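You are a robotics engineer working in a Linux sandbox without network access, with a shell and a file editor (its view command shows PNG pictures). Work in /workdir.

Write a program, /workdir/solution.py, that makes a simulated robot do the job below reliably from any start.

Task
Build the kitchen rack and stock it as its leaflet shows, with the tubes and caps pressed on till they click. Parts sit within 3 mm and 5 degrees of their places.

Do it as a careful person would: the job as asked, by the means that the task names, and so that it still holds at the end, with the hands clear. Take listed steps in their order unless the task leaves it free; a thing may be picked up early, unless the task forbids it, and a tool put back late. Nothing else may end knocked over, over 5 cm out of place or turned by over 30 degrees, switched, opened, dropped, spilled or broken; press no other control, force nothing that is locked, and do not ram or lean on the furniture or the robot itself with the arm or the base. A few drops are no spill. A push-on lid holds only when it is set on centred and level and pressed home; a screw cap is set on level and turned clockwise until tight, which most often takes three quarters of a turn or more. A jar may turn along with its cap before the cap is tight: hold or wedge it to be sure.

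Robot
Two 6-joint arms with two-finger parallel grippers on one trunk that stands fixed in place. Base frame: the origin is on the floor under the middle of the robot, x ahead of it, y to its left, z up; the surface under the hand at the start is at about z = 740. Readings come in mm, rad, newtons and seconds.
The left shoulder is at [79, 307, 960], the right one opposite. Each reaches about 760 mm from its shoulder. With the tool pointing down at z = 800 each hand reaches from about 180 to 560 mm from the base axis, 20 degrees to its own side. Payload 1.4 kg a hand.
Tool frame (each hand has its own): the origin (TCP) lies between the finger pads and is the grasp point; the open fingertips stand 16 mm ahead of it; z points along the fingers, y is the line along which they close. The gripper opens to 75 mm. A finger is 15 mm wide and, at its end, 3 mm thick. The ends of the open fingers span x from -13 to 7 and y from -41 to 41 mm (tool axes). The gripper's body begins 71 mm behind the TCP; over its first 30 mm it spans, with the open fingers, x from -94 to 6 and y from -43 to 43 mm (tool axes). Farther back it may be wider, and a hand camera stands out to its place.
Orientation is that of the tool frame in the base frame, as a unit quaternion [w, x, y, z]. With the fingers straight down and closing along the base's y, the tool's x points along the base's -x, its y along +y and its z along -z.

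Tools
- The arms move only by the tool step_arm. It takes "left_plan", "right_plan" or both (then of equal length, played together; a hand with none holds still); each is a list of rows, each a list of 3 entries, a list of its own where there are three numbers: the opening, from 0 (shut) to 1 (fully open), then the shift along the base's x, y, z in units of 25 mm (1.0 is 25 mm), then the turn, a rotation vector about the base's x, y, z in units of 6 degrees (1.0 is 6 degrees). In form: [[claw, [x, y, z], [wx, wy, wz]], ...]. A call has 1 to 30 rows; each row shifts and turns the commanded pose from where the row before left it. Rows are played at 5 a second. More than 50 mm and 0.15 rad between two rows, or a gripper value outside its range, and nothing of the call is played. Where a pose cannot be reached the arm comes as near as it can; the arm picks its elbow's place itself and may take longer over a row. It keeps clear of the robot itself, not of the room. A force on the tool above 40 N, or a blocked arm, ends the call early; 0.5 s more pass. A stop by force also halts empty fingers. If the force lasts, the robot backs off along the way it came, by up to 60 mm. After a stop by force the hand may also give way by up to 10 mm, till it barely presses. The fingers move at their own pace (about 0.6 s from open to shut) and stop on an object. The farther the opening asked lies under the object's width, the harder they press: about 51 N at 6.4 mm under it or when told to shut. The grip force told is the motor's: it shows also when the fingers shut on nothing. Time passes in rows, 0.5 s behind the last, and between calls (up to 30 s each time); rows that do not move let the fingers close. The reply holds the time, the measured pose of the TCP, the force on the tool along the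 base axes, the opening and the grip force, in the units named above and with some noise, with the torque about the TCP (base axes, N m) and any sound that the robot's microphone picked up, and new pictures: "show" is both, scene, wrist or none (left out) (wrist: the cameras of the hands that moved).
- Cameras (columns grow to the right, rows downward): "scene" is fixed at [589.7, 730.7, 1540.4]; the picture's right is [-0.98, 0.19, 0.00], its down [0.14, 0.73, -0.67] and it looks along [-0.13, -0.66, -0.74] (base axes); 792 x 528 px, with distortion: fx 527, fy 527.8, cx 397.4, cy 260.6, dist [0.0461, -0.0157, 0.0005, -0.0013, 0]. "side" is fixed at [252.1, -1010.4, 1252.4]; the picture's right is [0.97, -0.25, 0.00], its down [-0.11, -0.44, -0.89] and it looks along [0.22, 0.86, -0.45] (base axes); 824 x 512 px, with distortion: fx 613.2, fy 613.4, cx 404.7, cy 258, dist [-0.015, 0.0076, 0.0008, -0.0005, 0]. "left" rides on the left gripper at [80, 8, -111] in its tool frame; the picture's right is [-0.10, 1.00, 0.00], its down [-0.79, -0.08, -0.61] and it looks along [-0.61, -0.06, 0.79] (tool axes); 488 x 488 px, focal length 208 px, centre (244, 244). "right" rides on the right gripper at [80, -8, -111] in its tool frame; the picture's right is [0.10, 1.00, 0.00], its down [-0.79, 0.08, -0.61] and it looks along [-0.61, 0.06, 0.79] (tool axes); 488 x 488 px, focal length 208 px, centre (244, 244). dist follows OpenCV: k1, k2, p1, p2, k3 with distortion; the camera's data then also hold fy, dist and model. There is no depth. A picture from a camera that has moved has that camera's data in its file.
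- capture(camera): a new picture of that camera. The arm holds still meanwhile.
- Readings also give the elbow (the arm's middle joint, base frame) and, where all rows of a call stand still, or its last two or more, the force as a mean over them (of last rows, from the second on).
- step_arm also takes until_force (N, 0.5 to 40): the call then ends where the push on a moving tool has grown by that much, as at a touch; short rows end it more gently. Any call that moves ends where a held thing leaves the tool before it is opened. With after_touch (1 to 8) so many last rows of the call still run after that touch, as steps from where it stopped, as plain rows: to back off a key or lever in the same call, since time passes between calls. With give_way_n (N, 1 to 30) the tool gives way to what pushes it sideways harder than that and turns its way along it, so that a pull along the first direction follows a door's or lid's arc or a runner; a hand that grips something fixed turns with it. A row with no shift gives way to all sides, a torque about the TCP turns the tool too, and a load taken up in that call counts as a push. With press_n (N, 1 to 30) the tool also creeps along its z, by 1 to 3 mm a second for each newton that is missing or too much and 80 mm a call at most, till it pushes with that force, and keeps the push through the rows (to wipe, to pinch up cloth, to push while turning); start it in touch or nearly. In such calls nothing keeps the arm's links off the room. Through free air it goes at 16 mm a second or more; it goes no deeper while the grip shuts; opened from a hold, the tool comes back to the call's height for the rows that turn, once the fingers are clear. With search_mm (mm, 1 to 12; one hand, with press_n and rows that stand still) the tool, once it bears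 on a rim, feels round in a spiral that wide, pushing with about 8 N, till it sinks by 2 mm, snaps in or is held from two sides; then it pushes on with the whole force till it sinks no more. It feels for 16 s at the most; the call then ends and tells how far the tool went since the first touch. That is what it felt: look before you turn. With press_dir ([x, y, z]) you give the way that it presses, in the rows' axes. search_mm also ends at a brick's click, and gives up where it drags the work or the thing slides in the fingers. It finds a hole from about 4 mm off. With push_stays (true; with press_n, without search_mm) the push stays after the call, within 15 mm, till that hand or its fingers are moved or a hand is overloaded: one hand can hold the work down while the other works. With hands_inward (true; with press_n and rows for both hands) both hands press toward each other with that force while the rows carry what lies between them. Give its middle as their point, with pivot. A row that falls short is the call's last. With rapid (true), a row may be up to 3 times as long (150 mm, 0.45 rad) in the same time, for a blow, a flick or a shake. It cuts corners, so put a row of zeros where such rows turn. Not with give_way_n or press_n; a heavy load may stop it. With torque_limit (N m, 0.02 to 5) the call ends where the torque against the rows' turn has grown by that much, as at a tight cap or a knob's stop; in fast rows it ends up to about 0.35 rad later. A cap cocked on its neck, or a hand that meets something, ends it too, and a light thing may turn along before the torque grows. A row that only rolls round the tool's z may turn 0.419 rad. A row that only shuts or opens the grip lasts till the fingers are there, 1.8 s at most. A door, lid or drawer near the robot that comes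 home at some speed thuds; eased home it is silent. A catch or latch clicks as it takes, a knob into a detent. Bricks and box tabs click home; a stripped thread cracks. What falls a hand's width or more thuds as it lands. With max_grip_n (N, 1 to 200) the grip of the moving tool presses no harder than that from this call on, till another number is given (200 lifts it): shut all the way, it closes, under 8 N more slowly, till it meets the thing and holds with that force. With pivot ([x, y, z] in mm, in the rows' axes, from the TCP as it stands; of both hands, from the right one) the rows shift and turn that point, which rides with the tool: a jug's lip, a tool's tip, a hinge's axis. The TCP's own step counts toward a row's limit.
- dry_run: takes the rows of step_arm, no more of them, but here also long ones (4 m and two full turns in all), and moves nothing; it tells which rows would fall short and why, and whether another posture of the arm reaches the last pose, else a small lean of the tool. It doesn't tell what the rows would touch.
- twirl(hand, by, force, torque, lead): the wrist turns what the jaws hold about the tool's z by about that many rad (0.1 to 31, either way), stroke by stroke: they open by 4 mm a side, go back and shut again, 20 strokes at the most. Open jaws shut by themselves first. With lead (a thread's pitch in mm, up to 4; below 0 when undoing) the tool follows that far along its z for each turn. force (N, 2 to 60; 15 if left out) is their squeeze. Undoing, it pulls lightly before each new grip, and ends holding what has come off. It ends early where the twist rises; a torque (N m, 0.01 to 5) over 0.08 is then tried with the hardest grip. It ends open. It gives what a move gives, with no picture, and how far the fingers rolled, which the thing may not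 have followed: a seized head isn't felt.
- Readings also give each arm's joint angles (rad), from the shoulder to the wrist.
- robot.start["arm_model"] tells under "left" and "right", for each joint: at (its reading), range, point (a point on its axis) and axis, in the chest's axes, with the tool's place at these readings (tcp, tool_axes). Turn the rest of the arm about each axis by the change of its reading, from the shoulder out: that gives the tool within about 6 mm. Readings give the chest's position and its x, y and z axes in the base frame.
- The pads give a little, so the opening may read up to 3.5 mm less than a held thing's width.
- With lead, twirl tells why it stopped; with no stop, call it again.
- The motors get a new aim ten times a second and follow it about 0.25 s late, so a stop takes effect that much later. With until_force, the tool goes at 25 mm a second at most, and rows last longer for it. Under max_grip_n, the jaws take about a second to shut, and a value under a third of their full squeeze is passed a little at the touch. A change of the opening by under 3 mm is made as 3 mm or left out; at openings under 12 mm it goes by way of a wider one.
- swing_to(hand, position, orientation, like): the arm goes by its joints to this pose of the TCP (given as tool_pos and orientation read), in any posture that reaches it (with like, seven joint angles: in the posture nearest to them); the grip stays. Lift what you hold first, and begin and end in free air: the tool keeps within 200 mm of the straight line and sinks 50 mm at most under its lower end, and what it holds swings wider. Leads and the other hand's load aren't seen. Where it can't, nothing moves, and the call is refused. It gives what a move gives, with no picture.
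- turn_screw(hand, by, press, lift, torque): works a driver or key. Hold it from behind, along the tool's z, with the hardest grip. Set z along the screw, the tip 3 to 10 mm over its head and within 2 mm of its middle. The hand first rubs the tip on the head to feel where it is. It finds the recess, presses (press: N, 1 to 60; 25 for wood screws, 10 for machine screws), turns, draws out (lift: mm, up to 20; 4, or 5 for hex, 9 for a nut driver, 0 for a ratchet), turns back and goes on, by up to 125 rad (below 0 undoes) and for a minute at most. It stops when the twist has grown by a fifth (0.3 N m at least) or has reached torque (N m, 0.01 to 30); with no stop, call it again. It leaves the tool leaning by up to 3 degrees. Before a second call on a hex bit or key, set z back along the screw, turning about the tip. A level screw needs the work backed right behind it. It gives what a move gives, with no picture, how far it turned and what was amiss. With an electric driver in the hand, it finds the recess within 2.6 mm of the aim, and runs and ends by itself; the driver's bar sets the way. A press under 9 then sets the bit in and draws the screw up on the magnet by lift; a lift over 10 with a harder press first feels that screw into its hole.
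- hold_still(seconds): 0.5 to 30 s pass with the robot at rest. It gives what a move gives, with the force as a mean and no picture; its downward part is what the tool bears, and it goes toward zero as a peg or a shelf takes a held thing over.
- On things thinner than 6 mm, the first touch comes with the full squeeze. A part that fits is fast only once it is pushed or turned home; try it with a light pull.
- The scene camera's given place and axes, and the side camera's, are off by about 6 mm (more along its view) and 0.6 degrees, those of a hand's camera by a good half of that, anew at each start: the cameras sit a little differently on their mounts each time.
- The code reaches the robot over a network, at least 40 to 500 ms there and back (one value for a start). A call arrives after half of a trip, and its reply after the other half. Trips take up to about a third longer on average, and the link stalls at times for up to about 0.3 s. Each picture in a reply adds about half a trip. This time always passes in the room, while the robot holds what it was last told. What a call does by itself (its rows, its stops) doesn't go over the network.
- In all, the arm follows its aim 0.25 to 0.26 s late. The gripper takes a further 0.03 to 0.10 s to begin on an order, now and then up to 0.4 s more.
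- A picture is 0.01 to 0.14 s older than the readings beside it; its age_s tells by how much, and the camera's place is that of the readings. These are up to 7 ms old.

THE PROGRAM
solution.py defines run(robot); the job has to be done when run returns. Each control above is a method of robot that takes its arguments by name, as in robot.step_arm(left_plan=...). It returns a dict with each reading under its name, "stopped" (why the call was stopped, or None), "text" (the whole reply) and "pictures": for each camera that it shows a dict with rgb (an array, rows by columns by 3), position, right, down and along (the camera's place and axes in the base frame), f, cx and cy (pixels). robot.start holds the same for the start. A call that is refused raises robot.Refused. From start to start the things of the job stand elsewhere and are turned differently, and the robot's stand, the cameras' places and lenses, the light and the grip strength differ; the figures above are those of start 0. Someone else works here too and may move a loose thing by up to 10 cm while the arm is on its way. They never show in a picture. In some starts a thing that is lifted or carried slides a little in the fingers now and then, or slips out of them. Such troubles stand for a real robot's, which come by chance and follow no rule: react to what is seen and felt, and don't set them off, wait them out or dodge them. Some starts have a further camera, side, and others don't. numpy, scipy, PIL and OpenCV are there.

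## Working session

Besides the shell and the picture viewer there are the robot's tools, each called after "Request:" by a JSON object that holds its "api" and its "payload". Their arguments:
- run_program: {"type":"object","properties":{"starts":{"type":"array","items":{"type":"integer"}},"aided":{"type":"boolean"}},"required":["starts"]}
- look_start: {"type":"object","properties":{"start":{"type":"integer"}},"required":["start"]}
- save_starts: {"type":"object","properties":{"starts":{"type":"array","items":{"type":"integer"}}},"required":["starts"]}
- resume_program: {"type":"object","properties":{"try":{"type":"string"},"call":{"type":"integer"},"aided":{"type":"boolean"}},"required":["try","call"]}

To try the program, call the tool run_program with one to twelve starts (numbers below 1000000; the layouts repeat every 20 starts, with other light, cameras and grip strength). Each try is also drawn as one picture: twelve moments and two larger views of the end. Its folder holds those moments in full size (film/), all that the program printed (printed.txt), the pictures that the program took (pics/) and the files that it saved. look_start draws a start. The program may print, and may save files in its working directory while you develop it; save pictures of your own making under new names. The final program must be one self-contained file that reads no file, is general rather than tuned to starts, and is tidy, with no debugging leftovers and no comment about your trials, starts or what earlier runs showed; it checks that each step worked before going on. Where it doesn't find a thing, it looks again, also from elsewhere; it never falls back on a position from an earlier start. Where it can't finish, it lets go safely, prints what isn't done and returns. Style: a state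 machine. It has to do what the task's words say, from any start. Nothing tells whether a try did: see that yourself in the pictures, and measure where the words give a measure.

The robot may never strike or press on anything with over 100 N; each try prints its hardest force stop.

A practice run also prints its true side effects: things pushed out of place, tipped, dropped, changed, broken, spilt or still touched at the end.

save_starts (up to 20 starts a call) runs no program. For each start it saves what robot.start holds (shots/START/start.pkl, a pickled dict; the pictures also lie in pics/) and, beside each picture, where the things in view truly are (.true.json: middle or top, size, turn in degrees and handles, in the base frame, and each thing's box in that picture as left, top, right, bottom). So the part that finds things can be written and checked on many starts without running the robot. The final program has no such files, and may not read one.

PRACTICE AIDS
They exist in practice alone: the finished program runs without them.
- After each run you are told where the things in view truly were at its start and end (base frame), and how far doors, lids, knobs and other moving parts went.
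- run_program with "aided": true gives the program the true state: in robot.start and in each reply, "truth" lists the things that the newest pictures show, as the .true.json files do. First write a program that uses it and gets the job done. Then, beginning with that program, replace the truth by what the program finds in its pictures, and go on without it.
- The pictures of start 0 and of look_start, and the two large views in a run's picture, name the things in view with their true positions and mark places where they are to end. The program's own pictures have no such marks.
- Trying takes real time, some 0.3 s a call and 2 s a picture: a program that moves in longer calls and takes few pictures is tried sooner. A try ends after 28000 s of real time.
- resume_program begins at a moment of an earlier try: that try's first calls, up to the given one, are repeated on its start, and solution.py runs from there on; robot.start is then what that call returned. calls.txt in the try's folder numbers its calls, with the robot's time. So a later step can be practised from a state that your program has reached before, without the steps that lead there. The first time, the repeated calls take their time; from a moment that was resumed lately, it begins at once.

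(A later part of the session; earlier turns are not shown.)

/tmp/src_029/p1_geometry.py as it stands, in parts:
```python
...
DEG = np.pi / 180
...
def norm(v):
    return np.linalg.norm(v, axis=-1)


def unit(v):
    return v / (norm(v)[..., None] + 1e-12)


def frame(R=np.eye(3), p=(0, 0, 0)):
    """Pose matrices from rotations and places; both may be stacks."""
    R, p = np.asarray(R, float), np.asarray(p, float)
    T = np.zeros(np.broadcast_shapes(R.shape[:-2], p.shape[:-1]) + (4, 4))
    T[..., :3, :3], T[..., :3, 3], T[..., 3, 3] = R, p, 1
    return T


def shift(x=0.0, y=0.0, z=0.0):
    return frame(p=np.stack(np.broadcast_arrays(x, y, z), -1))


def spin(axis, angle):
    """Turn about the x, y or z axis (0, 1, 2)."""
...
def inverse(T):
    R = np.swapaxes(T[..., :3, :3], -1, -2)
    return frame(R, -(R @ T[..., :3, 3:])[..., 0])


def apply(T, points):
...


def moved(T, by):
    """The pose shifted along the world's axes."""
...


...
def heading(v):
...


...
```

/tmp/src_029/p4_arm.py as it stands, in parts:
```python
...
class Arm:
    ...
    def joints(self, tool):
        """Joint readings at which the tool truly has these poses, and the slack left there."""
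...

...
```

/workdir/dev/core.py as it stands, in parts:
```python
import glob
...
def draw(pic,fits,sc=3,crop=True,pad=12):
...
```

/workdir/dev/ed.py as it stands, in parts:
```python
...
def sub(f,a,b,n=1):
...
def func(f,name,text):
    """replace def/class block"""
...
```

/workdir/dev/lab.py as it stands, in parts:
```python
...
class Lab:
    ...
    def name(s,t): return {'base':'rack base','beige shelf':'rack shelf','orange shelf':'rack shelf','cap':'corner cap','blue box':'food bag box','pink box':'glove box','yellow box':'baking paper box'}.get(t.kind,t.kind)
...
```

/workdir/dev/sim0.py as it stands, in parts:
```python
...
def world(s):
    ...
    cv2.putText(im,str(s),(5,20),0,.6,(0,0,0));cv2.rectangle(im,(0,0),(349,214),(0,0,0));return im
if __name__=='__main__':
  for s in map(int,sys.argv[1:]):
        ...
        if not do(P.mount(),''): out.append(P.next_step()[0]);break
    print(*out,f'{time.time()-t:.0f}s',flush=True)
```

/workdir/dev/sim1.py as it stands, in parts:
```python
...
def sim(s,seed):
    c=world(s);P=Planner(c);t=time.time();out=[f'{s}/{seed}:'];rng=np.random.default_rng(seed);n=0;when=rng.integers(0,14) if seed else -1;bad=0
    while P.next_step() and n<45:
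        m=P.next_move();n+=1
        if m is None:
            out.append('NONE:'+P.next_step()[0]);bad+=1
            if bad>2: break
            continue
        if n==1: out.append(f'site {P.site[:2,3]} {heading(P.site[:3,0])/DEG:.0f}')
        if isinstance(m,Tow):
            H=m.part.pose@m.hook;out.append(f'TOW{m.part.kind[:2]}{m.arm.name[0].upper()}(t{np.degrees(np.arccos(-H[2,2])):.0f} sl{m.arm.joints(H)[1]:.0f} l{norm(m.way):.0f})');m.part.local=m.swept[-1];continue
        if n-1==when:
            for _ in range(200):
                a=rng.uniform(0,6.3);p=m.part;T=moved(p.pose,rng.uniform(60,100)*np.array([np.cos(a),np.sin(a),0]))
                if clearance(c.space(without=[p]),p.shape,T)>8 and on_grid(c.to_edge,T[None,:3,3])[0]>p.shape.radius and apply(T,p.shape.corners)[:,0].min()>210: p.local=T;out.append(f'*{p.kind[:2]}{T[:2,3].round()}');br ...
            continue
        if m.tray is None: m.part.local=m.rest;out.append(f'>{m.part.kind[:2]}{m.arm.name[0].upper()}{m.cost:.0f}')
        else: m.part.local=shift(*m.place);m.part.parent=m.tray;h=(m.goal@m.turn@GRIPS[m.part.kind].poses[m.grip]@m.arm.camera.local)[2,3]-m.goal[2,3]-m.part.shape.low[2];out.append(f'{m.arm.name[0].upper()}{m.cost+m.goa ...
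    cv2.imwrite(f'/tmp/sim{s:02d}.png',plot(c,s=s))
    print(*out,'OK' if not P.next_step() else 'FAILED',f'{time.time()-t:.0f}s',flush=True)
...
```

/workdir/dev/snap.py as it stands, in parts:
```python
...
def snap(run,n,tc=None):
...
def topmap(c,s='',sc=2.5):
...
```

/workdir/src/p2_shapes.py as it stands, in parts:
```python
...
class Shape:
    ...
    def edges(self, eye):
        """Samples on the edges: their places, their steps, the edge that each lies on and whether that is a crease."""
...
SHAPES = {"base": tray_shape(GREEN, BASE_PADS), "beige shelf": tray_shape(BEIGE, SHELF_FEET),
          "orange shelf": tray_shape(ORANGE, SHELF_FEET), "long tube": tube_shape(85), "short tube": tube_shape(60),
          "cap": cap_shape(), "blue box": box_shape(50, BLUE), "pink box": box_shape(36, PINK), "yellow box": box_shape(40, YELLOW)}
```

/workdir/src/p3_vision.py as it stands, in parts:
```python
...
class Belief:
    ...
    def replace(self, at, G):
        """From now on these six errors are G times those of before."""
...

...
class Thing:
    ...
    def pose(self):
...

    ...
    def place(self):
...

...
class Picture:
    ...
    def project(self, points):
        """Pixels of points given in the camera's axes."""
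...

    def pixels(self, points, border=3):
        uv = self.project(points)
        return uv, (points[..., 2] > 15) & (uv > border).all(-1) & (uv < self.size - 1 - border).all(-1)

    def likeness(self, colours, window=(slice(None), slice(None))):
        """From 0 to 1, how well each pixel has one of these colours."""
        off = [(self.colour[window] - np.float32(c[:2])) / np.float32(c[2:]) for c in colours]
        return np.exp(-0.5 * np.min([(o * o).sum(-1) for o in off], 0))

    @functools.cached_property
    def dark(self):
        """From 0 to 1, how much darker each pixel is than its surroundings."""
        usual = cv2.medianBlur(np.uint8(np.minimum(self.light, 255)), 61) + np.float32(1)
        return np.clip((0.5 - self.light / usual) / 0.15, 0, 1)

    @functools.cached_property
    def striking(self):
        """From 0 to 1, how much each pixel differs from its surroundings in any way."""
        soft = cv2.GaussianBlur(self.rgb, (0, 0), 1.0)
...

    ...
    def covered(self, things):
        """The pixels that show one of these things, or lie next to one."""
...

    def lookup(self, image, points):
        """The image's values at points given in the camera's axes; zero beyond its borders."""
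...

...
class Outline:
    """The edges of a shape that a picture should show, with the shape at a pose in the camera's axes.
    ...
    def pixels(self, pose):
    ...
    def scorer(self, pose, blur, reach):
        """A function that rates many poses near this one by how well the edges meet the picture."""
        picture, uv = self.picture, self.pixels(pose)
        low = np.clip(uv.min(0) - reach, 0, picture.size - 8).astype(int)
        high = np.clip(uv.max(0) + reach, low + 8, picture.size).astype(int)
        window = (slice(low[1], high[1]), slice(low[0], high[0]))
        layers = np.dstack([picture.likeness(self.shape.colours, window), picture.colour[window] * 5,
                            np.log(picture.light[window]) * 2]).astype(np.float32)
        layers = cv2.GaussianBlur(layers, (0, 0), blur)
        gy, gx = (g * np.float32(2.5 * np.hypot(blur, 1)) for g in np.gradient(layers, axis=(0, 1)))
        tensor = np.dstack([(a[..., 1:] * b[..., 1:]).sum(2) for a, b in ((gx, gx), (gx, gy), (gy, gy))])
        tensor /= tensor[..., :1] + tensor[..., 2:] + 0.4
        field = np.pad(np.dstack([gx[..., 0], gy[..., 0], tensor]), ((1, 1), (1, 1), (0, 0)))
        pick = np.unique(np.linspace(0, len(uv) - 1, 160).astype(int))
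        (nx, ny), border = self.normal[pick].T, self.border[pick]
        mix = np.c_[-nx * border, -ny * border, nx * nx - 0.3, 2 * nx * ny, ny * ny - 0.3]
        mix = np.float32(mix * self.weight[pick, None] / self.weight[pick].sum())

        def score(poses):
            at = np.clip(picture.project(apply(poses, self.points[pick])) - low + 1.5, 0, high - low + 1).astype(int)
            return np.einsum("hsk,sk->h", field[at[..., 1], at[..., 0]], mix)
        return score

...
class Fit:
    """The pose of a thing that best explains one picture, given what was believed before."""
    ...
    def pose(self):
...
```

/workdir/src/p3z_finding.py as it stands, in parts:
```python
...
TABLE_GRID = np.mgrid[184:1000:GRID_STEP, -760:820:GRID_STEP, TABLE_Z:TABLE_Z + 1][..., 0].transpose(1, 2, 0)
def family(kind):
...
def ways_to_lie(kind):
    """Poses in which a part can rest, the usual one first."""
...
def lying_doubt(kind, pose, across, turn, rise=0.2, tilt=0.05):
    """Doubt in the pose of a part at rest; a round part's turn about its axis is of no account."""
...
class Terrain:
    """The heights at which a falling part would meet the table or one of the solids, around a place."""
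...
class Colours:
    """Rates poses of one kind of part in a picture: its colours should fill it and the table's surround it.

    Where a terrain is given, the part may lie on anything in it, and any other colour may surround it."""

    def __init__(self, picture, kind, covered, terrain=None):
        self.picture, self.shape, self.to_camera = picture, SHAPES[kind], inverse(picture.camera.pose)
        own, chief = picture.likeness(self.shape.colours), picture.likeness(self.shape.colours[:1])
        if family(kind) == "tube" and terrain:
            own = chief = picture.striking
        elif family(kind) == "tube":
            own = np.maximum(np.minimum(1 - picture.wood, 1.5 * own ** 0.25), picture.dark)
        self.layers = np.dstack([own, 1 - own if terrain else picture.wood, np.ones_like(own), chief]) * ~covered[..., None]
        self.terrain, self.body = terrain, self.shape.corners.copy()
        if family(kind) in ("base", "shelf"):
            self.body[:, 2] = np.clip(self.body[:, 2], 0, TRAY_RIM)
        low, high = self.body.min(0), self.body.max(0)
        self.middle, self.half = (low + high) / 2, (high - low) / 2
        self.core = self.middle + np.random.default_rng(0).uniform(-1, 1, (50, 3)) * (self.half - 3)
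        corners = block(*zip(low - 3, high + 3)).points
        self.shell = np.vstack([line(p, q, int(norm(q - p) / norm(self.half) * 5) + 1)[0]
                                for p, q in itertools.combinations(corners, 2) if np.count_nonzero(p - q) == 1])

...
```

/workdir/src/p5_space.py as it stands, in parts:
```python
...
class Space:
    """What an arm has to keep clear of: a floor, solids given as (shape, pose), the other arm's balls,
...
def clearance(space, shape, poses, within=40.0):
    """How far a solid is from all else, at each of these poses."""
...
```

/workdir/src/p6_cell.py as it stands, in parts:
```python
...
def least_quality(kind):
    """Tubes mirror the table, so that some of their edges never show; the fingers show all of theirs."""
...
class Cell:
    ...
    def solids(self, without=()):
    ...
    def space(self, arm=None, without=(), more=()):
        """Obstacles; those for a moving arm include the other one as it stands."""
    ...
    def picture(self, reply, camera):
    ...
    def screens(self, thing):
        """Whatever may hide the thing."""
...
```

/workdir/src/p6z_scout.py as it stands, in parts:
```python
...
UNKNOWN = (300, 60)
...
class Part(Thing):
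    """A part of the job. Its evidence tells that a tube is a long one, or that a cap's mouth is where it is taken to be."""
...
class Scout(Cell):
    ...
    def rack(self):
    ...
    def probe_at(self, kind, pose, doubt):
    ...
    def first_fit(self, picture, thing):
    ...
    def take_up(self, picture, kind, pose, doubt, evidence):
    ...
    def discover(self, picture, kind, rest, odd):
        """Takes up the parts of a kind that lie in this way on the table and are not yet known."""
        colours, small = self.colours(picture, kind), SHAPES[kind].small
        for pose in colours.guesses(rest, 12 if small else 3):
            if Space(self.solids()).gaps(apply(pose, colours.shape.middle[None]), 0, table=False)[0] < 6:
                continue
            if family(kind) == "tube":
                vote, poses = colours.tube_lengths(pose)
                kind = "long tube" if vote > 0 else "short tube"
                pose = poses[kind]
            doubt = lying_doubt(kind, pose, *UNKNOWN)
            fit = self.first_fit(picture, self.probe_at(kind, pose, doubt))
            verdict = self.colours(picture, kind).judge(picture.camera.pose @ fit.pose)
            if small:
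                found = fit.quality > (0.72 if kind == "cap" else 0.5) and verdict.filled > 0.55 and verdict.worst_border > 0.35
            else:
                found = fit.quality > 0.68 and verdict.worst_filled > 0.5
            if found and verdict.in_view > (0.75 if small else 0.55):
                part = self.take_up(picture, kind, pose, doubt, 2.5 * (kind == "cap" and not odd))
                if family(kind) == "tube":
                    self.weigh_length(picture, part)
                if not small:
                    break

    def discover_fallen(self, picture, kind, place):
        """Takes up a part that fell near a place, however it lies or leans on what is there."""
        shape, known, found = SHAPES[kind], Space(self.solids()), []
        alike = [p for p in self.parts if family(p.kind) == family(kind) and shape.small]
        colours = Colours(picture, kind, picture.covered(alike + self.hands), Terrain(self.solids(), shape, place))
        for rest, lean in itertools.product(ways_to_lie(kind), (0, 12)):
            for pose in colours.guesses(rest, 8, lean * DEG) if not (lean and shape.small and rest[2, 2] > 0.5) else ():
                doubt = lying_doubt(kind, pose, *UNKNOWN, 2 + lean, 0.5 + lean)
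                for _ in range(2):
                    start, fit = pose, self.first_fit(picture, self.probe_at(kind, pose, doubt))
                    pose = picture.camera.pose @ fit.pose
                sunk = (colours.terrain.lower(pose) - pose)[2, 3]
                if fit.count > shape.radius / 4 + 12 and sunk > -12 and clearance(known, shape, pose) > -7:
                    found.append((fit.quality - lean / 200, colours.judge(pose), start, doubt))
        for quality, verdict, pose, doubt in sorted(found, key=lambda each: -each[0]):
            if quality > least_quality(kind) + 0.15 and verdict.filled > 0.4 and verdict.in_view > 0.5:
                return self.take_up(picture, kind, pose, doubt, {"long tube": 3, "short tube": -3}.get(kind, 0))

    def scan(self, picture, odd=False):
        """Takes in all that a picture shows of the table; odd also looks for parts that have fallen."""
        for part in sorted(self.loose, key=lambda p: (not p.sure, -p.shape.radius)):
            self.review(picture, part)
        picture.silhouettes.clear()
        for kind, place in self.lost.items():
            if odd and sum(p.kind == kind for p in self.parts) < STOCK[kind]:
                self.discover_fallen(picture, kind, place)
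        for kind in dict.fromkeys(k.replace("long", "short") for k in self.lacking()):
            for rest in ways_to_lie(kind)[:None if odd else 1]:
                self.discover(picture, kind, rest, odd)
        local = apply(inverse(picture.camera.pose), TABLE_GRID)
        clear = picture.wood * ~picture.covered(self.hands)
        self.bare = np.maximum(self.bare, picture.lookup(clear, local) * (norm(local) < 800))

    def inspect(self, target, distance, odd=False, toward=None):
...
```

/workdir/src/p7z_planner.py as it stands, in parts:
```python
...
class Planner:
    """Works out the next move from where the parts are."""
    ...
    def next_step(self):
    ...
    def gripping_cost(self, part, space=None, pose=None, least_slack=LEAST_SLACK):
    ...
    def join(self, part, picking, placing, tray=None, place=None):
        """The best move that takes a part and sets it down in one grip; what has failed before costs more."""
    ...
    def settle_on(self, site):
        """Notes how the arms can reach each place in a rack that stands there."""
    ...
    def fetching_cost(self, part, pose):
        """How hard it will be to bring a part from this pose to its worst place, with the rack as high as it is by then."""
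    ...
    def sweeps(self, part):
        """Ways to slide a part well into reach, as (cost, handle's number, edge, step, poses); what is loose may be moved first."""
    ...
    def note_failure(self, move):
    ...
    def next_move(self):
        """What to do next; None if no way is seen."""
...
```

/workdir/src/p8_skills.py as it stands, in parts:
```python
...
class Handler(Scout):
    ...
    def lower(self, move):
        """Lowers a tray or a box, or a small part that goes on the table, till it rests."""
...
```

View /tmp/v.png

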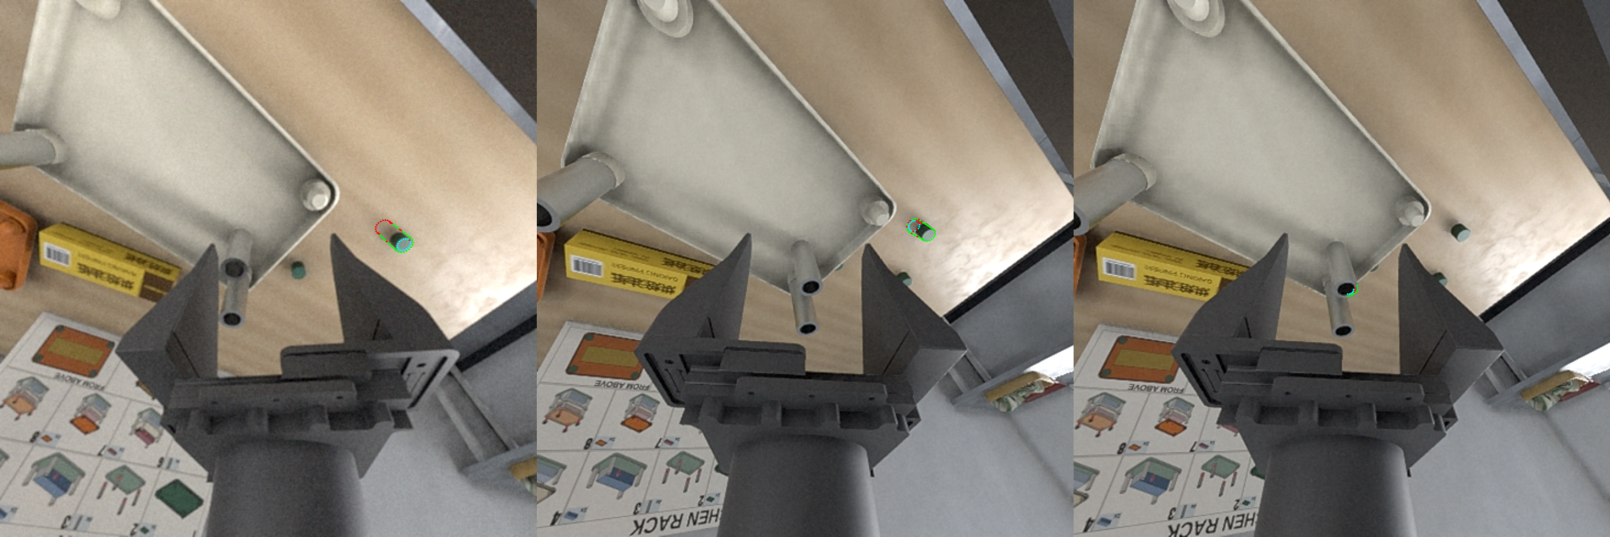

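```bash
cd /workdir/runs; for f in $(grep -l "left the tool\|slipped out" */log.txt); do echo "## $f"; grep -n -B7 -m1 "left the tool\|slipped out" $f | grep -v '^[0-9]*-  look\|stops so far' | cut -c1-170 | tail -4; grep -c "!!.*left the tool" $f; done 2>&1 | head -70
```

```text
## 026_start28/log.txt
243-    #225 t435.1 miss [-1.1 -1.6 -0.3] [-0.5  0.5 -0.1] lead [-0.6  1.2 -5.8] F[-2.5  2.   1.6] w39.9 g0.2
247-== #227 t437.9 choose 
248-== #227 t437.9 take beige shelf left cost 12.8 from [772.7 311.8 752. ] to [608. 344. 752.] table grip 61 at [-25.   73.8  13. ] open 20.0/20.0 z [0.82, -0.0, -0.57] 
3
## 029_start32/log.txt
264-== #347 t638.9 choose 
265-== #347 t638.9 take beige shelf left cost -3.8 from [342.  368.4 752. ] to [382.9  11.9 846.1] base grip 10 at [ 0.  73.8 13. ] open 20.0/20.0 z [-0.0, 0.0, -1.0] -> 
268-    #355 t655.1  lead [ 1.8  1.1 -1.6] F[-0.2  0.3 -0. ] w2.2 g59.4
269:   ?? #356 stopped in row 7 (left hand): the held thing left the tool; the commanded pose is now the measured one
1
## 029_start33/log.txt
220-== #313 t692.1 take beige shelf left cost -0.4 from [728.  475.1 752. ] to [ 342.4 -138.5  846.1] base grip 66 at [-25.  -73.8  13. ] open 20.0/20.0 z [0.61, -0.54, -
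223-    #320 t709.4  lead [ 0.8 -1.4 -3.8] F[-7.9 -4.1  3. ] w2.3 g54.4
225-== #322 t713.1 bring 
226:   ?? #323 stopped in row 6 (left hand): the held thing left the tool; the commanded pose is now the measured one
2
## 029_start34/log.txt
200-== #286 t500.7 choose 
201-== #286 t500.7 take blue box left cost -3.3 from [348.4 426.  740. ] to [355.2 -68.6 747. ] base grip 12 at [ 0.  0. 36.] open 75.0/75.0 z [0.42, -0.05, -0.91] -> z [
204-    #294 t517.5  lead [-0.  -0.4 -3.4] F[0.6 0.3 2.3] w55.3 g9.2
205:   ?? #295 stopped in row 7 (left hand): the held thing left the tool; the commanded pose is now the measured one
3
```

```bash
cd /workdir/runs; for f in 026_start28 029_start28 029_start32 029_start33 029_start34; do echo "## $f"; grep -n "^== .* take\|!!.*left the tool\|slipped" $f/log.txt | grep -B1 "left the tool\|slipped" | cut -c1-110; done | head -60; tail -5 029_start28/log.txt | cut -c1-200
```

```text
## 026_start28
248:== #227 t437.9 take beige shelf left cost 12.8 from [772.7 311.8 752. ] to [608. 344. 752.] table grip 61 
250:   !! #228 t444.9 stopped in row 19 (left hand): the held thing left the tool; the commanded pose is now t
--
1132:== #767 t1619.8 take long tube right cost 26.5 from [287.5 198.8 751.1] to [260.4  28.8 803.4] base grip 
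1148:   !! #779 t1643.7 stopped in row 5 (right hand): the held thing left the tool; the commanded pose is now
1165:== #788 t1666.3 take long tube left cost 20.3 from [272.1 196.9 750.9] to [260.3  28.7 803.4] base grip 3
1348:   !! #905 t1813.8 stopped in row 25 (left hand): the held thing left the tool; the commanded pose is now
## 029_start28
## 029_start32
265:== #347 t638.9 take beige shelf left cost -3.8 from [342.  368.4 752. ] to [382.9  11.9 846.1] base grip 1
270:   !! #356 t657.7 stopped in row 7 (left hand): the held thing left the tool; the commanded pose is now th
## 029_start33
220:== #313 t692.1 take beige shelf left cost -0.4 from [728.  475.1 752. ] to [ 342.4 -138.5  846.1] base gri
227:   !! #323 t717.1 stopped in row 6 (left hand): the held thing left the tool; the commanded pose is now th
235:== #331 t733.1 take beige shelf left cost -0.7 from [696.6 458.2 752. ] to [ 342.4 -138.5  846.1] base gri
242:   !! #341 t757.1 stopped in row 15 (left hand): the held thing left the tool; the commanded pose is now t
## 029_start34
201:== #286 t500.7 take blue box left cost -3.3 from [348.4 426.  740. ] to [355.2 -68.6 747. ] base grip 12 a
206:   !! #295 t520.1 stopped in row 7 (left hand): the held thing left the tool; the commanded pose is now th
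--
231:== #330 t581.2 take beige shelf left cost -2.9 from [654.1 295.1 752. ] to [356.3 -68.6 846. ] base grip 4
238:   !! #341 t602.0 stopped in row 6 (left hand): the held thing left the tool; the commanded pose is now th
--
333:== #489 t820.2 take short tube right cost -3.0 from [ 462.9 -592.7  751. ] to [315.6  36.6 896.3] beige sh
340:   !! #500 t846.1 stopped in row 5 (right hand): the held thing left the tool; the commanded pose is now t
== #330 t629.9 choose 
choose: no way to bring a long tube
== #330 t629.9 give_up 
Not done: 1 x long tube, 1 x blue box, 1 x beige shelf, 4 x short tube, 1 x pink box, 1 x orange shelf, 4 x cap, 1 x yellow box
END t 639.0 calls 333 cpu 75
```

```bash
cd /workdir/dev; export OMP_NUM_THREADS=1; cat > fal1.py <<'P'
from snap import *
ims=[]
for n in (507,511,513):
    c,p=snap('029_34',n);P=shift(398,2,880);k='short tube'
    f=c.first_fit(p,c.probe_at(k,P,lying_doubt(k,P,*UNKNOWN,2,.5)));print(f.quality,f.count,(p.camera.pose@f.pose)[:3,3])
    u=p.project(f.pose[:3,3]).astype(int);w=np.s_[u[1]-50:u[1]+50,u[0]-50:u[0]+50]
    ims.append(np.vstack([draw(p,[f],3,False)[3*(u[1]-50):3*(u[1]+50),3*(u[0]-50):3*(u[0]+50)],cv2.resize(np.uint8(255*p.striking[w])[...,None].repeat(3,2),None,fx=3,fy=3)]))
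cv2.imwrite('/tmp/v.png',np.hstack(ims))
P
python3 fal1.py
```

```text
0.6996571389927776 42.3721906485347 [392.79  -2.33 878.58]
0.7253441542296979 44.48581781349361 [391.78  -0.19 879.28]
0.7442558598846147 44.80457096625841 [392.02   0.17 879.46]
```

View /tmp/v.png

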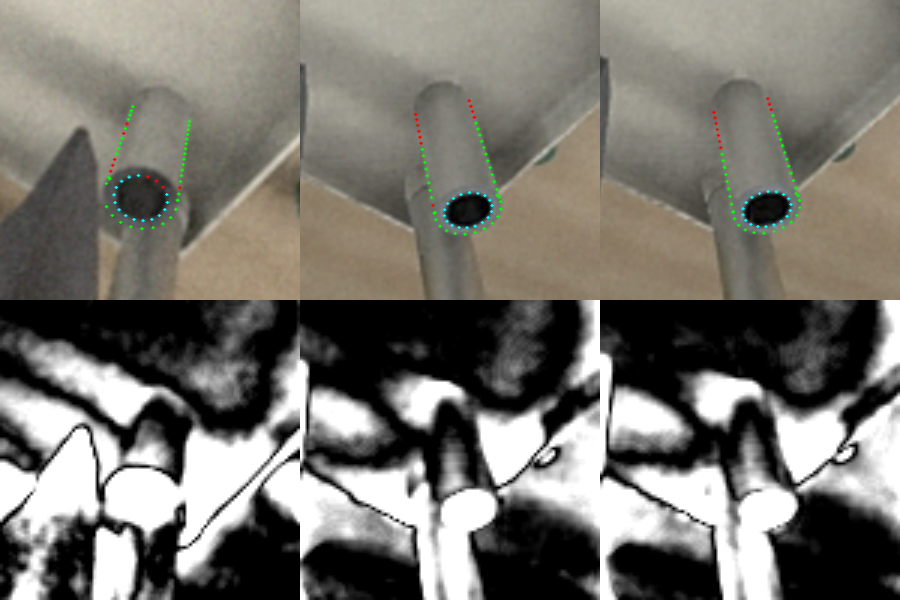

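```bash
cd /workdir/dev; export OMP_NUM_THREADS=1; python3 - <<'P'
from ed import *
func('p3','striking','')
sub('p3','''        layers = np.dstack([picture.likeness(self.shape.colours, window), picture.colour[window] * 5,
                            np.log(picture.light[window]) * 2]).astype(np.float32)
        layers = cv2.GaussianBlur(layers, (0, 0), blur)
        gy, gx = (g * np.float32(2.5 * np.hypot(blur, 1)) for g in np.gradient(layers, axis=(0, 1)))
        tensor = np.dstack([(a[..., 1:] * b[..., 1:]).sum(2) for a, b in ((gx, gx), (gx, gy), (gy, gy))])
        tensor /= tensor[..., :1] + tensor[..., 2:] + 0.4
        field = np.pad(np.dstack([gx[..., 0], gy[..., 0], tensor]), ((1, 1), (1, 1), (0, 0)))
''','''        field = np.pad(picture.edge_field(self.shape.colours, blur, 0.4, window), ((1, 1), (1, 1), (0, 0)))
''')
sub('p3','''    @functools.cached_property
    def dark(self):''','''    def edge_field(self, colours, blur, faint, window=(slice(None), slice(None))):
        """For each pixel, the slope (x, y) of its likeness to these colours, and the tensor (xx, xy, yy) of any edge there."""
        layers = np.dstack([self.likeness(colours, window), self.colour[window] * 5, np.log(self.light[window]) * 2])
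        layers = cv2.GaussianBlur(layers.astype(np.float32), (0, 0), blur)
        gy, gx = (g * np.float32(2.5 * np.hypot(blur, 1)) for g in np.gradient(layers, axis=(0, 1)))
        tensor = np.dstack([(a[..., 1:] * b[..., 1:]).sum(2) for a, b in ((gx, gx), (gx, gy), (gy, gy))])
        return np.dstack([gx[..., 0], gy[..., 0], tensor / (tensor[..., :1] + tensor[..., 2:] + faint)])

    @functools.cached_property
    def dark(self):''')
func('p3z','guesses','''
    def promising(self, places):
        """Which of these places for the part's middle are worth a try."""
        local, size = apply(self.to_camera, places), (1 + int(self.shape.radius / 70)) ** 2
        tint = self.picture.lookup(cv2.blur(self.layers, (3 * size,) * 2), local)
        near_ground = self.picture.lookup(cv2.blur(self.layers[..., 1], (40 * size,) * 2), local)
        return (tint[:, 0] > 0.4) & (tint[:, 3] > 0.15) & (near_ground > 0.1) & (norm(local) < 620)


class Contours:
    """Rates poses of a tube in a picture by edges alone, since steel takes on the colours of a tray that it lies in."""

    def __init__(self, picture, kind, covered):
        self.picture, self.shape, self.to_camera = picture, SHAPES[kind], inverse(picture.camera.pose)
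        self.field = picture.edge_field(self.shape.colours, 1.2, 0.03)[..., 2:] * ~covered[..., None]
        points, steps, _, crease = self.shape.edges(1e4 * X)
        shows = (points[:, 2] > self.shape.low[2]) | ((points[:, 0] > 0) & ~crease)
        self.points, self.steps = points[shows], steps[shows]

    def promising(self, places):
        local = apply(self.to_camera, places)
        return self.picture.pixels(local, 10)[1] & (norm(local) < 450)

    def rate(self, poses):
        poses = self.to_camera @ poses
        middle = poses[:, :3, 3]
        z = poses[:, :3, 2] * -np.sign((poses[:, :3, 2] * middle).sum(-1, keepdims=True))
        y = unit(np.cross(middle, z))
        facing = frame(np.stack([np.cross(y, z), y, z], -1), middle)
        at = apply(facing, self.points)
        along = self.picture.project(apply(facing, self.points + self.steps)) - self.picture.project(at)
        (tx, ty), (xx, xy, yy) = np.moveaxis(unit(along), -1, 0), np.moveaxis(self.picture.lookup(self.field, at), -1, 0)
        return np.average((xx - yy) * (ty * ty - tx * tx) - 4 * xy * tx * ty, -1, np.minimum(norm(along), 1.5) + 1e-6)


def guesses(rater, rest, most, terrain=None, lean=0.0):
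    """The likeliest poses of a part that lies in this way, best first; on a terrain it may lean by about so much."""
    shape, rng = rater.shape, np.random.default_rng(0)
    middle, step = apply(rest, shape.middle[None])[0], 1 + int(shape.radius / 70)
    scatter = np.array([4 * step, 4 * step, 0.12, lean, lean * (not shape.small)])

    def posed(places):
        x, y, turn, pitch, roll = places.T
        poses = shift(x, y, middle[2]) @ spin(2, turn) @ spin(1, pitch) @ spin(0, roll) @ moved(rest, -middle)
        return terrain.lower(poses) if terrain else poses

    seeds = np.pad(TABLE_GRID[::step, ::step, :2].reshape(-1, 2), ((0, 0), (0, 3)))
    if terrain:
        seeds = seeds[norm(seeds[:, :2] - terrain.place[:2]) < terrain.REACH - shape.radius / 2]
    seeds = seeds[rater.promising(apply(posed(seeds), shape.middle[None])[:, 0])]
    turns = np.arange(1 if shape.small and abs(rest[2, 2]) > 0.5 else 12) * np.pi / 12
    places = (seeds[:, None] + turns[:, None] * np.eye(5)[2]).reshape(-1, 5)
    if terrain:
        places = np.vstack([places + rng.normal(size=places.shape) * scatter * (0.6, 0.6, 0.6, 1, 1) for _ in range(4)])
    rating, found = np.concatenate([rater.rate(posed(p)) for p in np.array_split(places, len(places) // 1000 + 1)]), []
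    while len(found) < most and rating.max(initial=0) > 0.12:
        best = places[rating.argmax()]
        rating[norm(places[:, :2] - best[:2]) < min(0.6 * shape.radius, 25 if terrain else np.inf)] = 0
        for width in np.repeat((1, 0.7, 0.4, 0.25), 3 if terrain else 1):
            tries = np.vstack([best, best + rng.normal(size=(100, 5)) * scatter * width])
            rated = rater.rate(posed(tries))
            best = tries[rated.argmax()]
        found.append((rated.max(), posed(best[None])[0]))
    return [pose for _, pose in sorted(found, key=lambda guess: -guess[0])]
''')
sub('p3z','''    """Rates poses of one kind of part in a picture: its colours should fill it and the table's surround it.

    Where a terrain is given, the part may lie on anything in it, and any other colour may surround it."""

    def __init__(self, picture, kind, covered, terrain=None):''','''    """Rates poses of one kind of part in a picture: its colours should fill it, and the table's or any others surround it."""

    def __init__(self, picture, kind, covered, anywhere=False):''')
sub('p3z','''        if family(kind) == "tube" and terrain:
            own = chief = picture.striking
        elif family(kind) == "tube":''','''        if family(kind) == "tube":''')
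sub('p3z','1 - own if terrain else picture.wood','1 - own if anywhere else picture.wood')
sub('p3z','self.terrain, self.body = terrain, self.shape.corners.copy()','self.body = self.shape.corners.copy()')
sub('p6z','colours.guesses(rest, 12 if small else 3)','guesses(colours, rest, 12 if small else 3)')
func('p6z','discover_fallen','''
    def discover_fallen(self, picture, kind, place):
        """Takes up a part that fell near a place, however it lies or leans on what is there."""
        shape, known, found = SHAPES[kind], Space(self.solids()), []
        terrain = Terrain(self.solids(), shape, place)
        if shape.shiny:
            rater = Contours(picture, kind, picture.covered(self.hands) | self.known_edges(picture))
        else:
            rater = Colours(picture, kind, picture.covered([p for p in self.parts if p.kind == kind] + self.hands), anywhere=True)
        for rest, lean in itertools.product(ways_to_lie(kind), (0, 12)):
            for pose in guesses(rater, rest, 10, terrain, lean * DEG) if not (lean and shape.small and rest[2, 2] > 0.5) else ():
                doubt = lying_doubt(kind, pose, *UNKNOWN, 2 + lean, 0.5 + lean)
                for _ in range(2):
                    start, fit = pose, self.first_fit(picture, self.probe_at(kind, pose, doubt))
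                    pose = picture.camera.pose @ fit.pose
                sunk = (terrain.lower(pose) - pose)[2, 3]
                if fit.count > shape.radius / 4 + 12 and sunk > -12 and clearance(known, shape, pose) > -7:
                    found.append((fit.quality - lean / 200, rater.rate(pose[None])[0], start, doubt))
        self.dbg = found
        for quality, rating, pose, doubt in sorted(found, key=lambda each: -each[0] - each[1]):
            if quality > least_quality(kind) + 0.15 and rating > 0.25:
                return self.take_up(picture, kind, pose, doubt, {"long tube": 3, "short tube": -3}.get(kind, 0))

    def known_edges(self, picture):
        """The pixels at which the known parts have their edges."""
        mask, to_camera = np.zeros(picture.light.shape, np.uint8), inverse(picture.camera.pose)
        for part in self.parts:
            pose = to_camera @ part.pose
            outline = Outline(picture, part.shape, pose, [(shape, to_camera @ at) for shape, at in self.screens(part)])
            along = outline.normal[:, ::-1] * (1, -1) * outline.half[:, None] * 1.3
            cv2.polylines(mask, np.int32(np.stack([outline.pixels(pose) + s * along for s in (1, -1)], 1) + 0.5), False, 1, 4)
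        return mask > 0
''')
P
cat > fal0.py <<'P'
from snap import *
import time
run=sys.argv[1];kind=sys.argv[2];place=np.array(eval(sys.argv[3]),float);ims=[]
for n in map(int,sys.argv[4:]):
    c,p=snap(run,n);t=time.time()
    for q in list(c.parts):
        if q.kind==kind and not q.sure: c.parts.remove(q)
    m=c.known_edges(p)
    r=c.discover_fallen(p,kind,place)
    print(n,r and (r.middle,r.pose[:3,2]),f'{time.time()-t:.1f}s',[t['centre'] for t in c.reply['truth'] if t['name'].split()[-1]==kind.split()[-1] and norm(np.array(t['centre'])[:2]-place[:2])<100])
    for q,g,P,_ in sorted(c.dbg,key=lambda e:-e[0]-e[1])[:4]: print('  ',f'{q:.2f} {g:.2f}',P[:3,3],P[:3,2])
    im=draw(p,[Fit(p,r,c.screens(r))] if r else [],1,False);im[m]//=2;ims.append(im)
cv2.imwrite('/tmp/v.png',np.hstack(ims))
P
python3 fal0.py 029_34 'short tube' '(360,10,880)' 507 511 513 516 2>&1 | cut -c1-200 | tail -30
```

```text
507 (array([392.06,  -2.58, 880.4 ]), array([-0.01,  0.  ,  1.  ])) 5.1s [[326.0, 40.0, 804.0], [400.0, 3.0, 880.0], [436.0, 21.0, 804.0], [436.0, 20.0, 894.0]]
   0.67 0.53 [391.29  -2.76 881.21] [-0.01  0.    1.  ]
   0.60 0.41 [318.84 185.17 773.77] [-0.01  0.    1.  ]
   0.60 0.41 [318.81 185.17 773.75] [-0.01  0.    1.  ]
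   0.56 0.10 [307.16  20.99 889.03] [ 0.02 -0.01  1.  ]
511 (array([390.05,  -1.96, 882.02]), array([0.  , 0.01, 1.  ])) 4.8s [[326.0, 40.0, 804.0], [400.0, 3.0, 880.0], [436.0, 21.0, 804.0], [436.0, 20.0, 894.0]]
   0.70 0.48 [389.53  -2.44 882.44] [-0.    0.01  1.  ]
   0.59 0.31 [313.9  158.76 773.  ] [-0. -0.  1.]
   0.59 0.31 [316.09 177.5  771.99] [-0.01 -0.    1.  ]
   0.26 0.27 [ 544.5  -123.64  791.66] [-0.05  1.   -0.  ]
513 (array([390.24,  -1.75, 882.15]), array([0., 0., 1.])) 4.8s [[326.0, 40.0, 804.0], [400.0, 3.0, 880.0], [436.0, 21.0, 804.0], [436.0, 20.0, 894.0]]
   0.72 0.49 [389.73  -2.19 882.69] [0. 0. 1.]
   0.57 0.28 [313.85 158.67 773.14] [0. 0. 1.]
   0.57 0.28 [313.89 158.94 772.93] [ 0. -0.  1.]
   0.58 0.27 [315.68 176.83 772.72] [ 0. -0.  1.]
516 None 1.2s [[326.0, 40.0, 804.0], [400.0, 3.0, 880.0], [436.0, 21.0, 804.0], [436.0, 20.0, 894.0]]
   0.39 0.03 [328.65 229.96 771.56] [0.54 0.84 0.  ]
   0.23 0.16 [312.12 216.36 771.88] [-0.2   0.98  0.  ]
   0.19 0.10 [537.83 158.67 772.94] [-0.  0.  1.]
   0.15 0.11 [317.05 224.7  778.25] [-0.04  0.99  0.13]
```

```bash
cd /workdir/dev; export OMP_NUM_THREADS=1; python3 - <<'P'
from ed import *
sub('p6z','''            rater = Contours(picture, kind, picture.covered(self.hands) | self.known_edges(picture))
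        else:
            rater = Colours(picture, kind, picture.covered([p for p in self.parts if p.kind == kind] + self.hands), anywhere=True)
''','''            rater = Contours(picture, kind, covered | self.known_edges(picture))
        else:
            rater = Colours(picture, kind, covered, anywhere=True)
''')
sub('p6z','''        terrain = Terrain(self.solids(), shape, place)
        if shape.shiny''','''        terrain = Terrain(self.solids(), shape, place)
        covered = picture.covered([p for p in self.parts if p.kind == "cap"] + self.hands)
        if shape.shiny''')
sub('p6z','        self.dbg = found\n','')
P
cat > sim2.py <<'P'
from sim0 import *
from snap import topmap
def settle(c,p,at,rng):
    T=Terrain(c.solids([p]),p.shape,at);sp=Space(c.solids([p]))
    if p.kind=='cap': R=[frame(),spin(1,np.pi/2),spin(1,np.pi)][rng.choice(3,p=[.3,.55,.15])]
    elif p.shape.small: R=[frame(),spin(1,np.pi/2)][int(rng.random()<.8)]
    else: R=frame()
    R=spin(2,rng.uniform(0,6.3))@R;mid=p.shape.middle
    n=3000;s=np.linspace(0,1,n)[:,None]
    x=rng.normal(size=(n,4))*(5,5,.35,.35*(not p.shape.small))*s*(1 if abs(R[2,2])<.5 or not p.shape.small else np.array([1,1,0,0]))
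    P=shift(at[0]+x[:,0],at[1]+x[:,1],0)@frame(R[:3,:3])
    ax=R[:3,2] if p.shape.small else R[:3,0];a=heading(ax)
    P=shift(at[0]+x[:,0],at[1]+x[:,1],0)@spin(2,a)@spin(1,x[:,2])@spin(0,x[:,3])@spin(2,-a)@R@shift(*-mid)
    P=T.lower(P);h=apply(P,mid[None])[:,0,2]+.05*norm(x[:,:2]);return P[h.argmin()]
def sim(s,seed):
    c=world(s);P=Planner(c);t=time.time();out=[f'{s}/{seed}:'];rng=np.random.default_rng(seed);n=0;when=set(rng.integers(0,22,3));bad=0
    while P.next_step() and n<60:
        m=P.next_move();n+=1
        if m is None:
            out.append('NONE:'+P.next_step()[0]);bad+=1
            if bad>2: break
            continue
        if isinstance(m,Tow):
            H=m.part.pose@m.hook;out.append(f'TOW{m.part.kind[:2]}{m.arm.name[0].upper()}(t{np.degrees(np.arccos(-H[2,2])):.0f} sl{m.arm.joints(H)[1]:.0f} l{norm(m.way):.0f})');m.part.local=m.swept[-1];P.note_failure(m);continue
        if n-1 in when:
            p=m.part;g=m.goal[:3,3];u=rng.choice([rng.uniform(0,.2),rng.uniform(.2,1),rng.uniform(.8,1)]);at=p.place*(1-u)+g*u+rng.normal(size=3)*15
            at[0]=max(at[0],190+p.shape.radius)
            p.local=settle(c,p,at,rng);out.append(f'*{p.kind[:2]}{p.middle.round()}t{np.degrees(np.arccos(p.pose[2,2])):.0f}');P.note_failure(m);continue
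        if m.tray is None: m.part.local=m.rest;out.append(f'>{m.part.kind[:2]}{m.arm.name[0].upper()}{m.cost:.0f}')
        else: m.part.local=shift(*m.place);m.part.parent=m.tray;out.append('.')
    ok=not P.next_step()
    if not ok: cv2.imwrite(f'/tmp/sim{s:02d}_{seed}.png',topmap(c,f'{s}/{seed}'));pickle.dump([(p.kind,p.pose,p.parent and p.parent.kind) for p in c.parts],open(f'/tmp/sim{s:02d}_{seed}.pkl','wb'))
    print(' '.join(out).replace('. ','.').replace('  ',' '),'OK' if ok else 'FAILED',f'{time.time()-t:.0f}s',flush=True)
    return c,P
if __name__=='__main__':
  seed=int(sys.argv[1])
  for s in map(int,sys.argv[2:]): sim(s,seed+s)
P
(timeout 560 python3 sim2.py 100 0 1 2 3 4 5 6 7 8 9 > /tmp/a.txt 2>&1 & timeout 560 python3 sim2.py 100 10 11 12 13 14 15 16 17 18 19 > /tmp/b.txt 2>&1; wait); cat /tmp/a.txt /tmp/b.txt | cut -c1-330
```

```text
0/100: >loL5 >loR12 *ba[505. -6.770.]t11 >baR1 >shR8 >shR10 TOWyeR(t50 sl29 l80) >blL12 ........*sh[260. 62.751.]t91 .NONE:short tube NONE:short tube NONE:short tube FAILED 19s
1/101: >shR8 >shL6 >loL7 >baL1 TOWyeL(t50 sl47 l80) .*lo[401.239.784.]t0 ........*sh[278. 79.861.]t90 >shL9 ...*ca[387.393.752.]t90 ..... OK 14s
2/102: >shR6 >shR8 >baR1 *ca[ 299.-189. 752.]t180 >caR8 TOWyeL(t50 sl33 l80) ...*lo[497.-61.755.]t97 >loR26 *lo[ 385.-362. 751.]t90 .............. OK 150s
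3/103: >shL5 *sh[435.-26.751.]t90 >shR6 >baL1 >orR11 TOWyeL(t65 sl20 l260) *lo[415.176.751.]t90 .....*be[534.203.768.]t3 >beL6 ............ OK 15s
4/104: >caR5 >shL9 >shL13 >baR1 >loL11 TOWyeR(t40 sl25 l80) .*lo[455.-43.758.]t90 >loR18 ......*sh[446. 76.751.]t90 ..*sh[463. 30.772.]t0 >shL11 ........ OK 16s
5/105: >shR4 >shR7 >loR6 >baL1 >caR24 >piR12 TOWyeL(t50 sl44 l80) .......*sh[287.-84.865.]t44 >shR7 .....*ca[302.303.752.]t90 ..... OK 14s
6/106: >piR6 >baL1 TOWyeL(t50 sl34 l80) ......*sh[ 446.-123. 751.]t90 ..*sh[466. -6.772.]t0 >shR19 .......*ca[251.120.752.]t0 NONE:cap NONE:cap NONE:cap FAILED 56s
7/107: >shR8 >loR8 *ba[423. 51.770.]t8 >baR1 >shR9 TOWyeL(t50 sl37 l110) ........*sh[273. 13.868.]t72 >shL29 ....*ca[457.-28.752.]t79 ...NONE:cap NONE:cap NONE:cap FAILED 36s
8/108: *ca[367.168.752.]t88 >shL6 >baL1 >shL13 >blL9 >caL15 >shR7 TOWyeL(t40 sl31 l80) >yeR22 ...>beL13 >loL20 ....*sh[ 481.-104. 772.]t0 ..*sh[482.-61.754.]t99 >piR6 >shR20 ........ OK 23s
9/109: >caR7 >piR6 >baL1 TOWyeL(t40 sl23 l50) ...*lo[304.-59.758.]t82 >loL12 ..*be[411. 18.834.]t26 *be[391.182.773.]t6 >beL5 ............ OK 14s
10/110: >shR4 >piR5 >baR1 >shR6 TOWyeL(t50 sl49 l50) ........*sh[408.-29.876.]t83 >shL24 .....*ca[400.-22.752.]t0 TOWcaL(t50 sl132 l50) >caL16 .... OK 28s
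11/111: >caL5 >shR13 >loR8 *ba[569.114.759.]t0 >baR2 TOWpiR(t50 sl111 l30) TOWyeL(t50 sl39 l80) ...*lo[343.132.758.]t91 >loL9 ...*sh[ 331.-217. 772.]t0 ........... OK 16s
12/112: >loL5 >baR1 *pi[ 450.-470. 770.]t8 >piR4 TOWyeL(t50 sl20 l80) .>beL14 ......>orR25 ...*pi[ 360.-109. 882.]t0 >piR7 ....... OK 13s
13/113: >loL4 *ba[588.113.781.]t12 >baR1 >shR26 TOWyeL(t50 sl41 l80) .*lo[383.444.751.]t90 .........*pi[390. 12.910.]t28 >piR5 ....... OK 12s
14/114: >loR4 >piR8 >baL1 *sh[ 609.-212. 772.]t0 TOWyeR(t50 sl21 l110) ...........*or[ 585.-353. 762.]t0 ..*ca[ 464.-409. 752.]t90 >caR12 .... OK 16s
15/115: >shR6 >baL1 >loR9 >piR6 TOWyeR(t50 sl39 l80) *ye[ 575.-232. 760.]t0 .......*sh[ 327.-416. 751.]t90 .*sh[ 333.-393. 751.]t90 ...TOWorR(t40 sl67 l30) ...... OK 16s
16/116: >caR6 >caR6 >shR7 *ba[411.-23.767.]t4 >baR1 *lo[436.242.784.]t0 TOWyeL(t55 sl26 l80) ....*bl[377. 15.782.]t7 >blL6 ............. OK 13s
17/117: >shR5 >baL1 *ca[283.116.752.]t0 TOWyeL(t50 sl34 l80) .*lo[336.146.751.]t90 .............*ca[298.-70.752.]t84 .NONE:cap NONE:cap NONE:cap FAILED 23s
18/118: >shR6 >loL7 >baR1 TOWyeR(t50 sl22 l80) ....*bl[379. 15.780.]t8 >blL5 ....*sh[291.-38.861.]t91 >shL9 ....*ca[486. 36.752.]t180 ...NONE:cap NONE:cap NONE:cap FAILED 55s
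19/119: >shR7 >loL5 >baL1 >caL6 TOWyeL(t50 sl43 l80) ....*bl[354.110.786.]t2 >blL7 ..*sh[ 379.-146. 751.]t90 .......*ca[412.274.752.]t180 >caL6 .... OK 52s
```

```bash
cd /workdir/dev; export OMP_NUM_THREADS=1; cat > sim3.py <<'P'
from sim2 import *
def load(name):
    c=world(int(name[:2]));L=pickle.load(open(f'/tmp/sim{name}.pkl','rb'));c.parts=[]
    for k,T,par in L: p=Part(c.belief,k,T,np.ones(6),3);p.sightings=3;c.parts.append(p)
    for p,(k,T,par) in zip(c.parts,L):
        if par: q=next(x for x in c.parts if x.kind==par);p.local=inverse(q.pose)@T;p.parent=q
    P=Planner(c);P.settle_on(c.rack.pose);return c,P
if __name__=='__main__':
  for name in sys.argv[1:]:
    c,P=load(name);k=P.next_step()[0];print(name,'rack',c.rack.place,heading(c.rack.pose[:3,0])/DEG)
    for p in P.stock:
        if p.kind==k:
            print(' ',p.kind,p.middle,p.pose[:3,2],'gap',clearance(c.space(without=[p]),p.shape,p.pose),'grip',P.gripping_cost(p),P.gripping_cost(p,Space([])),'fetch',P.fetching_cost(p,p.pose),'sweeps',len(P.sweeps(p)))
    t=time.time();m=P.next_move();print('  ->',m and (type(m).__name__,m.cost),time.time()-t)
P
python3 sim3.py 00_100 06_106 07_107 17_117 18_118
```

```text
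00_100 rack [340. 140. 743.] 90.0
  short tube [260.12  62.34 751.27] [ 0.13  0.99 -0.01] gap -8.921843691721392 grip inf 0.0 fetch inf sweeps 8
  -> None 3.731661319732666
06_106 rack [370.  70. 743.] 0.0
  cap [250.94 120.3  752.  ] [0. 0. 1.] gap -7.936676194638068 grip inf 0.0625 fetch inf sweeps 28
  -> None 15.907232761383057
07_107 rack [370.  50. 743.] 0.0
  cap [456.65 -28.22 752.  ] [-0.95 -0.24  0.2 ] gap -8.782334308974072 grip inf 1.5 fetch inf sweeps 10
  -> None 6.751632452011108
17_117 rack [390.   0. 743.] 80.0
  cap [297.92 -69.58 752.  ] [0.99 0.12 0.1 ] gap -8.404021162841218 grip inf 0.38218970254343904 fetch inf sweeps 10
  -> None 3.3253278732299805
18_118 rack [370. -10. 743.] 0.0
  cap [486.43  36.12 752.  ] [ 0.  0. -1.] gap -10.574463823984217 grip inf 1.5 fetch inf sweeps 31
  -> None 11.582499742507935
```

```bash
cd /workdir/dev; export OMP_NUM_THREADS=1; python3 - <<'P'
from ed import *
sub('/workdir/dev/sim2.py',"P=T.lower(P);h=apply(P,mid[None])[:,0,2]+.05*norm(x[:,:2]);","P=T.lower(P);h=apply(P,mid[None])[:,0,2]+.05*norm(x[:,:2])+1e3*(clearance(sp,p.shape,P)<(-1 if p.shape.small else -4));")
sub('/workdir/dev/sim2.py',"*(5,5,.35","*(8,8,.35")
P
(timeout 570 python3 sim2.py 100 0 6 7 17 18 > /tmp/a.txt 2>&1;timeout 400 python3 sim2.py 200 0 1 2 3 4 5 6 7 8 9 >> /tmp/a.txt 2>&1 )& timeout 560 python3 sim2.py 200 10 11 12 13 14 15 16 17 18 19 > /tmp/b.txt 2>&1; wait; cat /tmp/a.txt /tmp/b.txt | grep -c OK;  cat /tmp/a.txt /tmp/b.txt | grep -v 'OK [0-9][0-9]s' | cut -c1-330
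```

```text
18
0/100: >loL5 >loR12 *ba[505. -5.770.]t11 >baR1 >shR8 >shR10 TOWyeR(t50 sl29 l80) >blL12 ........*sh[251. 63.751.]t89 .NONE:short tube NONE:short tube NONE:short tube FAILED 27s
7/107: >shR8 >loR8 *ba[417. 57.768.]t5 >baR1 >shR9 TOWyeL(t50 sl37 l110) ........*sh[273. 15.869.]t69 >shL17 ....*ca[455.-37.752.]t79 ...NONE:cap NONE:cap NONE:cap FAILED 37s
17/117: >shR5 >baL1 *ca[283.116.752.]t0 TOWyeL(t50 sl34 l80) .*lo[340.151.751.]t90 .............*ca[291.-68.752.]t89 .NONE:cap NONE:cap NONE:cap FAILED 25s
18/118: >shR6 >loL7 >baR1 TOWyeR(t50 sl22 l80) ....*bl[382. 9.780.]t8 >blL5 ....*sh[291.-32.861.]t91 >shL9 ....*ca[497. 32.752.]t180 ...NONE:cap NONE:cap NONE:cap FAILED 59s
1/201: >shR8 >shL6 *lo[283.438.784.]t0 >baL1 TOWyeL(t50 sl47 l80) .*lo[310.361.784.]t0 ..............*ca[372.-12.752.]t90 NONE:cap NONE:cap NONE:cap FAILED 21s
6/206: >piR6 >baL1 TOWyeL(t50 sl34 l80) ........*sh[448.-31.751.]t90 >shR18 ..*pi[ 419.-140. 771.]t8 >piR5 .*or[517.-38.842.]t67 >yeL8 NONE:orange shelf NONE:orange shelf NONE:orange shelf FAILED 15s
15/215: >shR6 >baL1 >loR9 >piR6 TOWyeR(t50 sl39 l80) >yeR13 .............*ca[553. 83.752.]t180 *ca[537.103.752.]t90 ..NONE:cap NONE:cap NONE:cap FAILED 34s
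17/217: >shR5 >baL1 >caL8 TOWyeL(t50 sl34 l80) ............*ca[448.118.752.]t180 TOWcaL(t50 sl153 l80) *ca[513.232.752.]t180 >caL10 TOWcaL(t5 sl50 l80) *ca[553.308.752.]t90 ..... OK 103s
```

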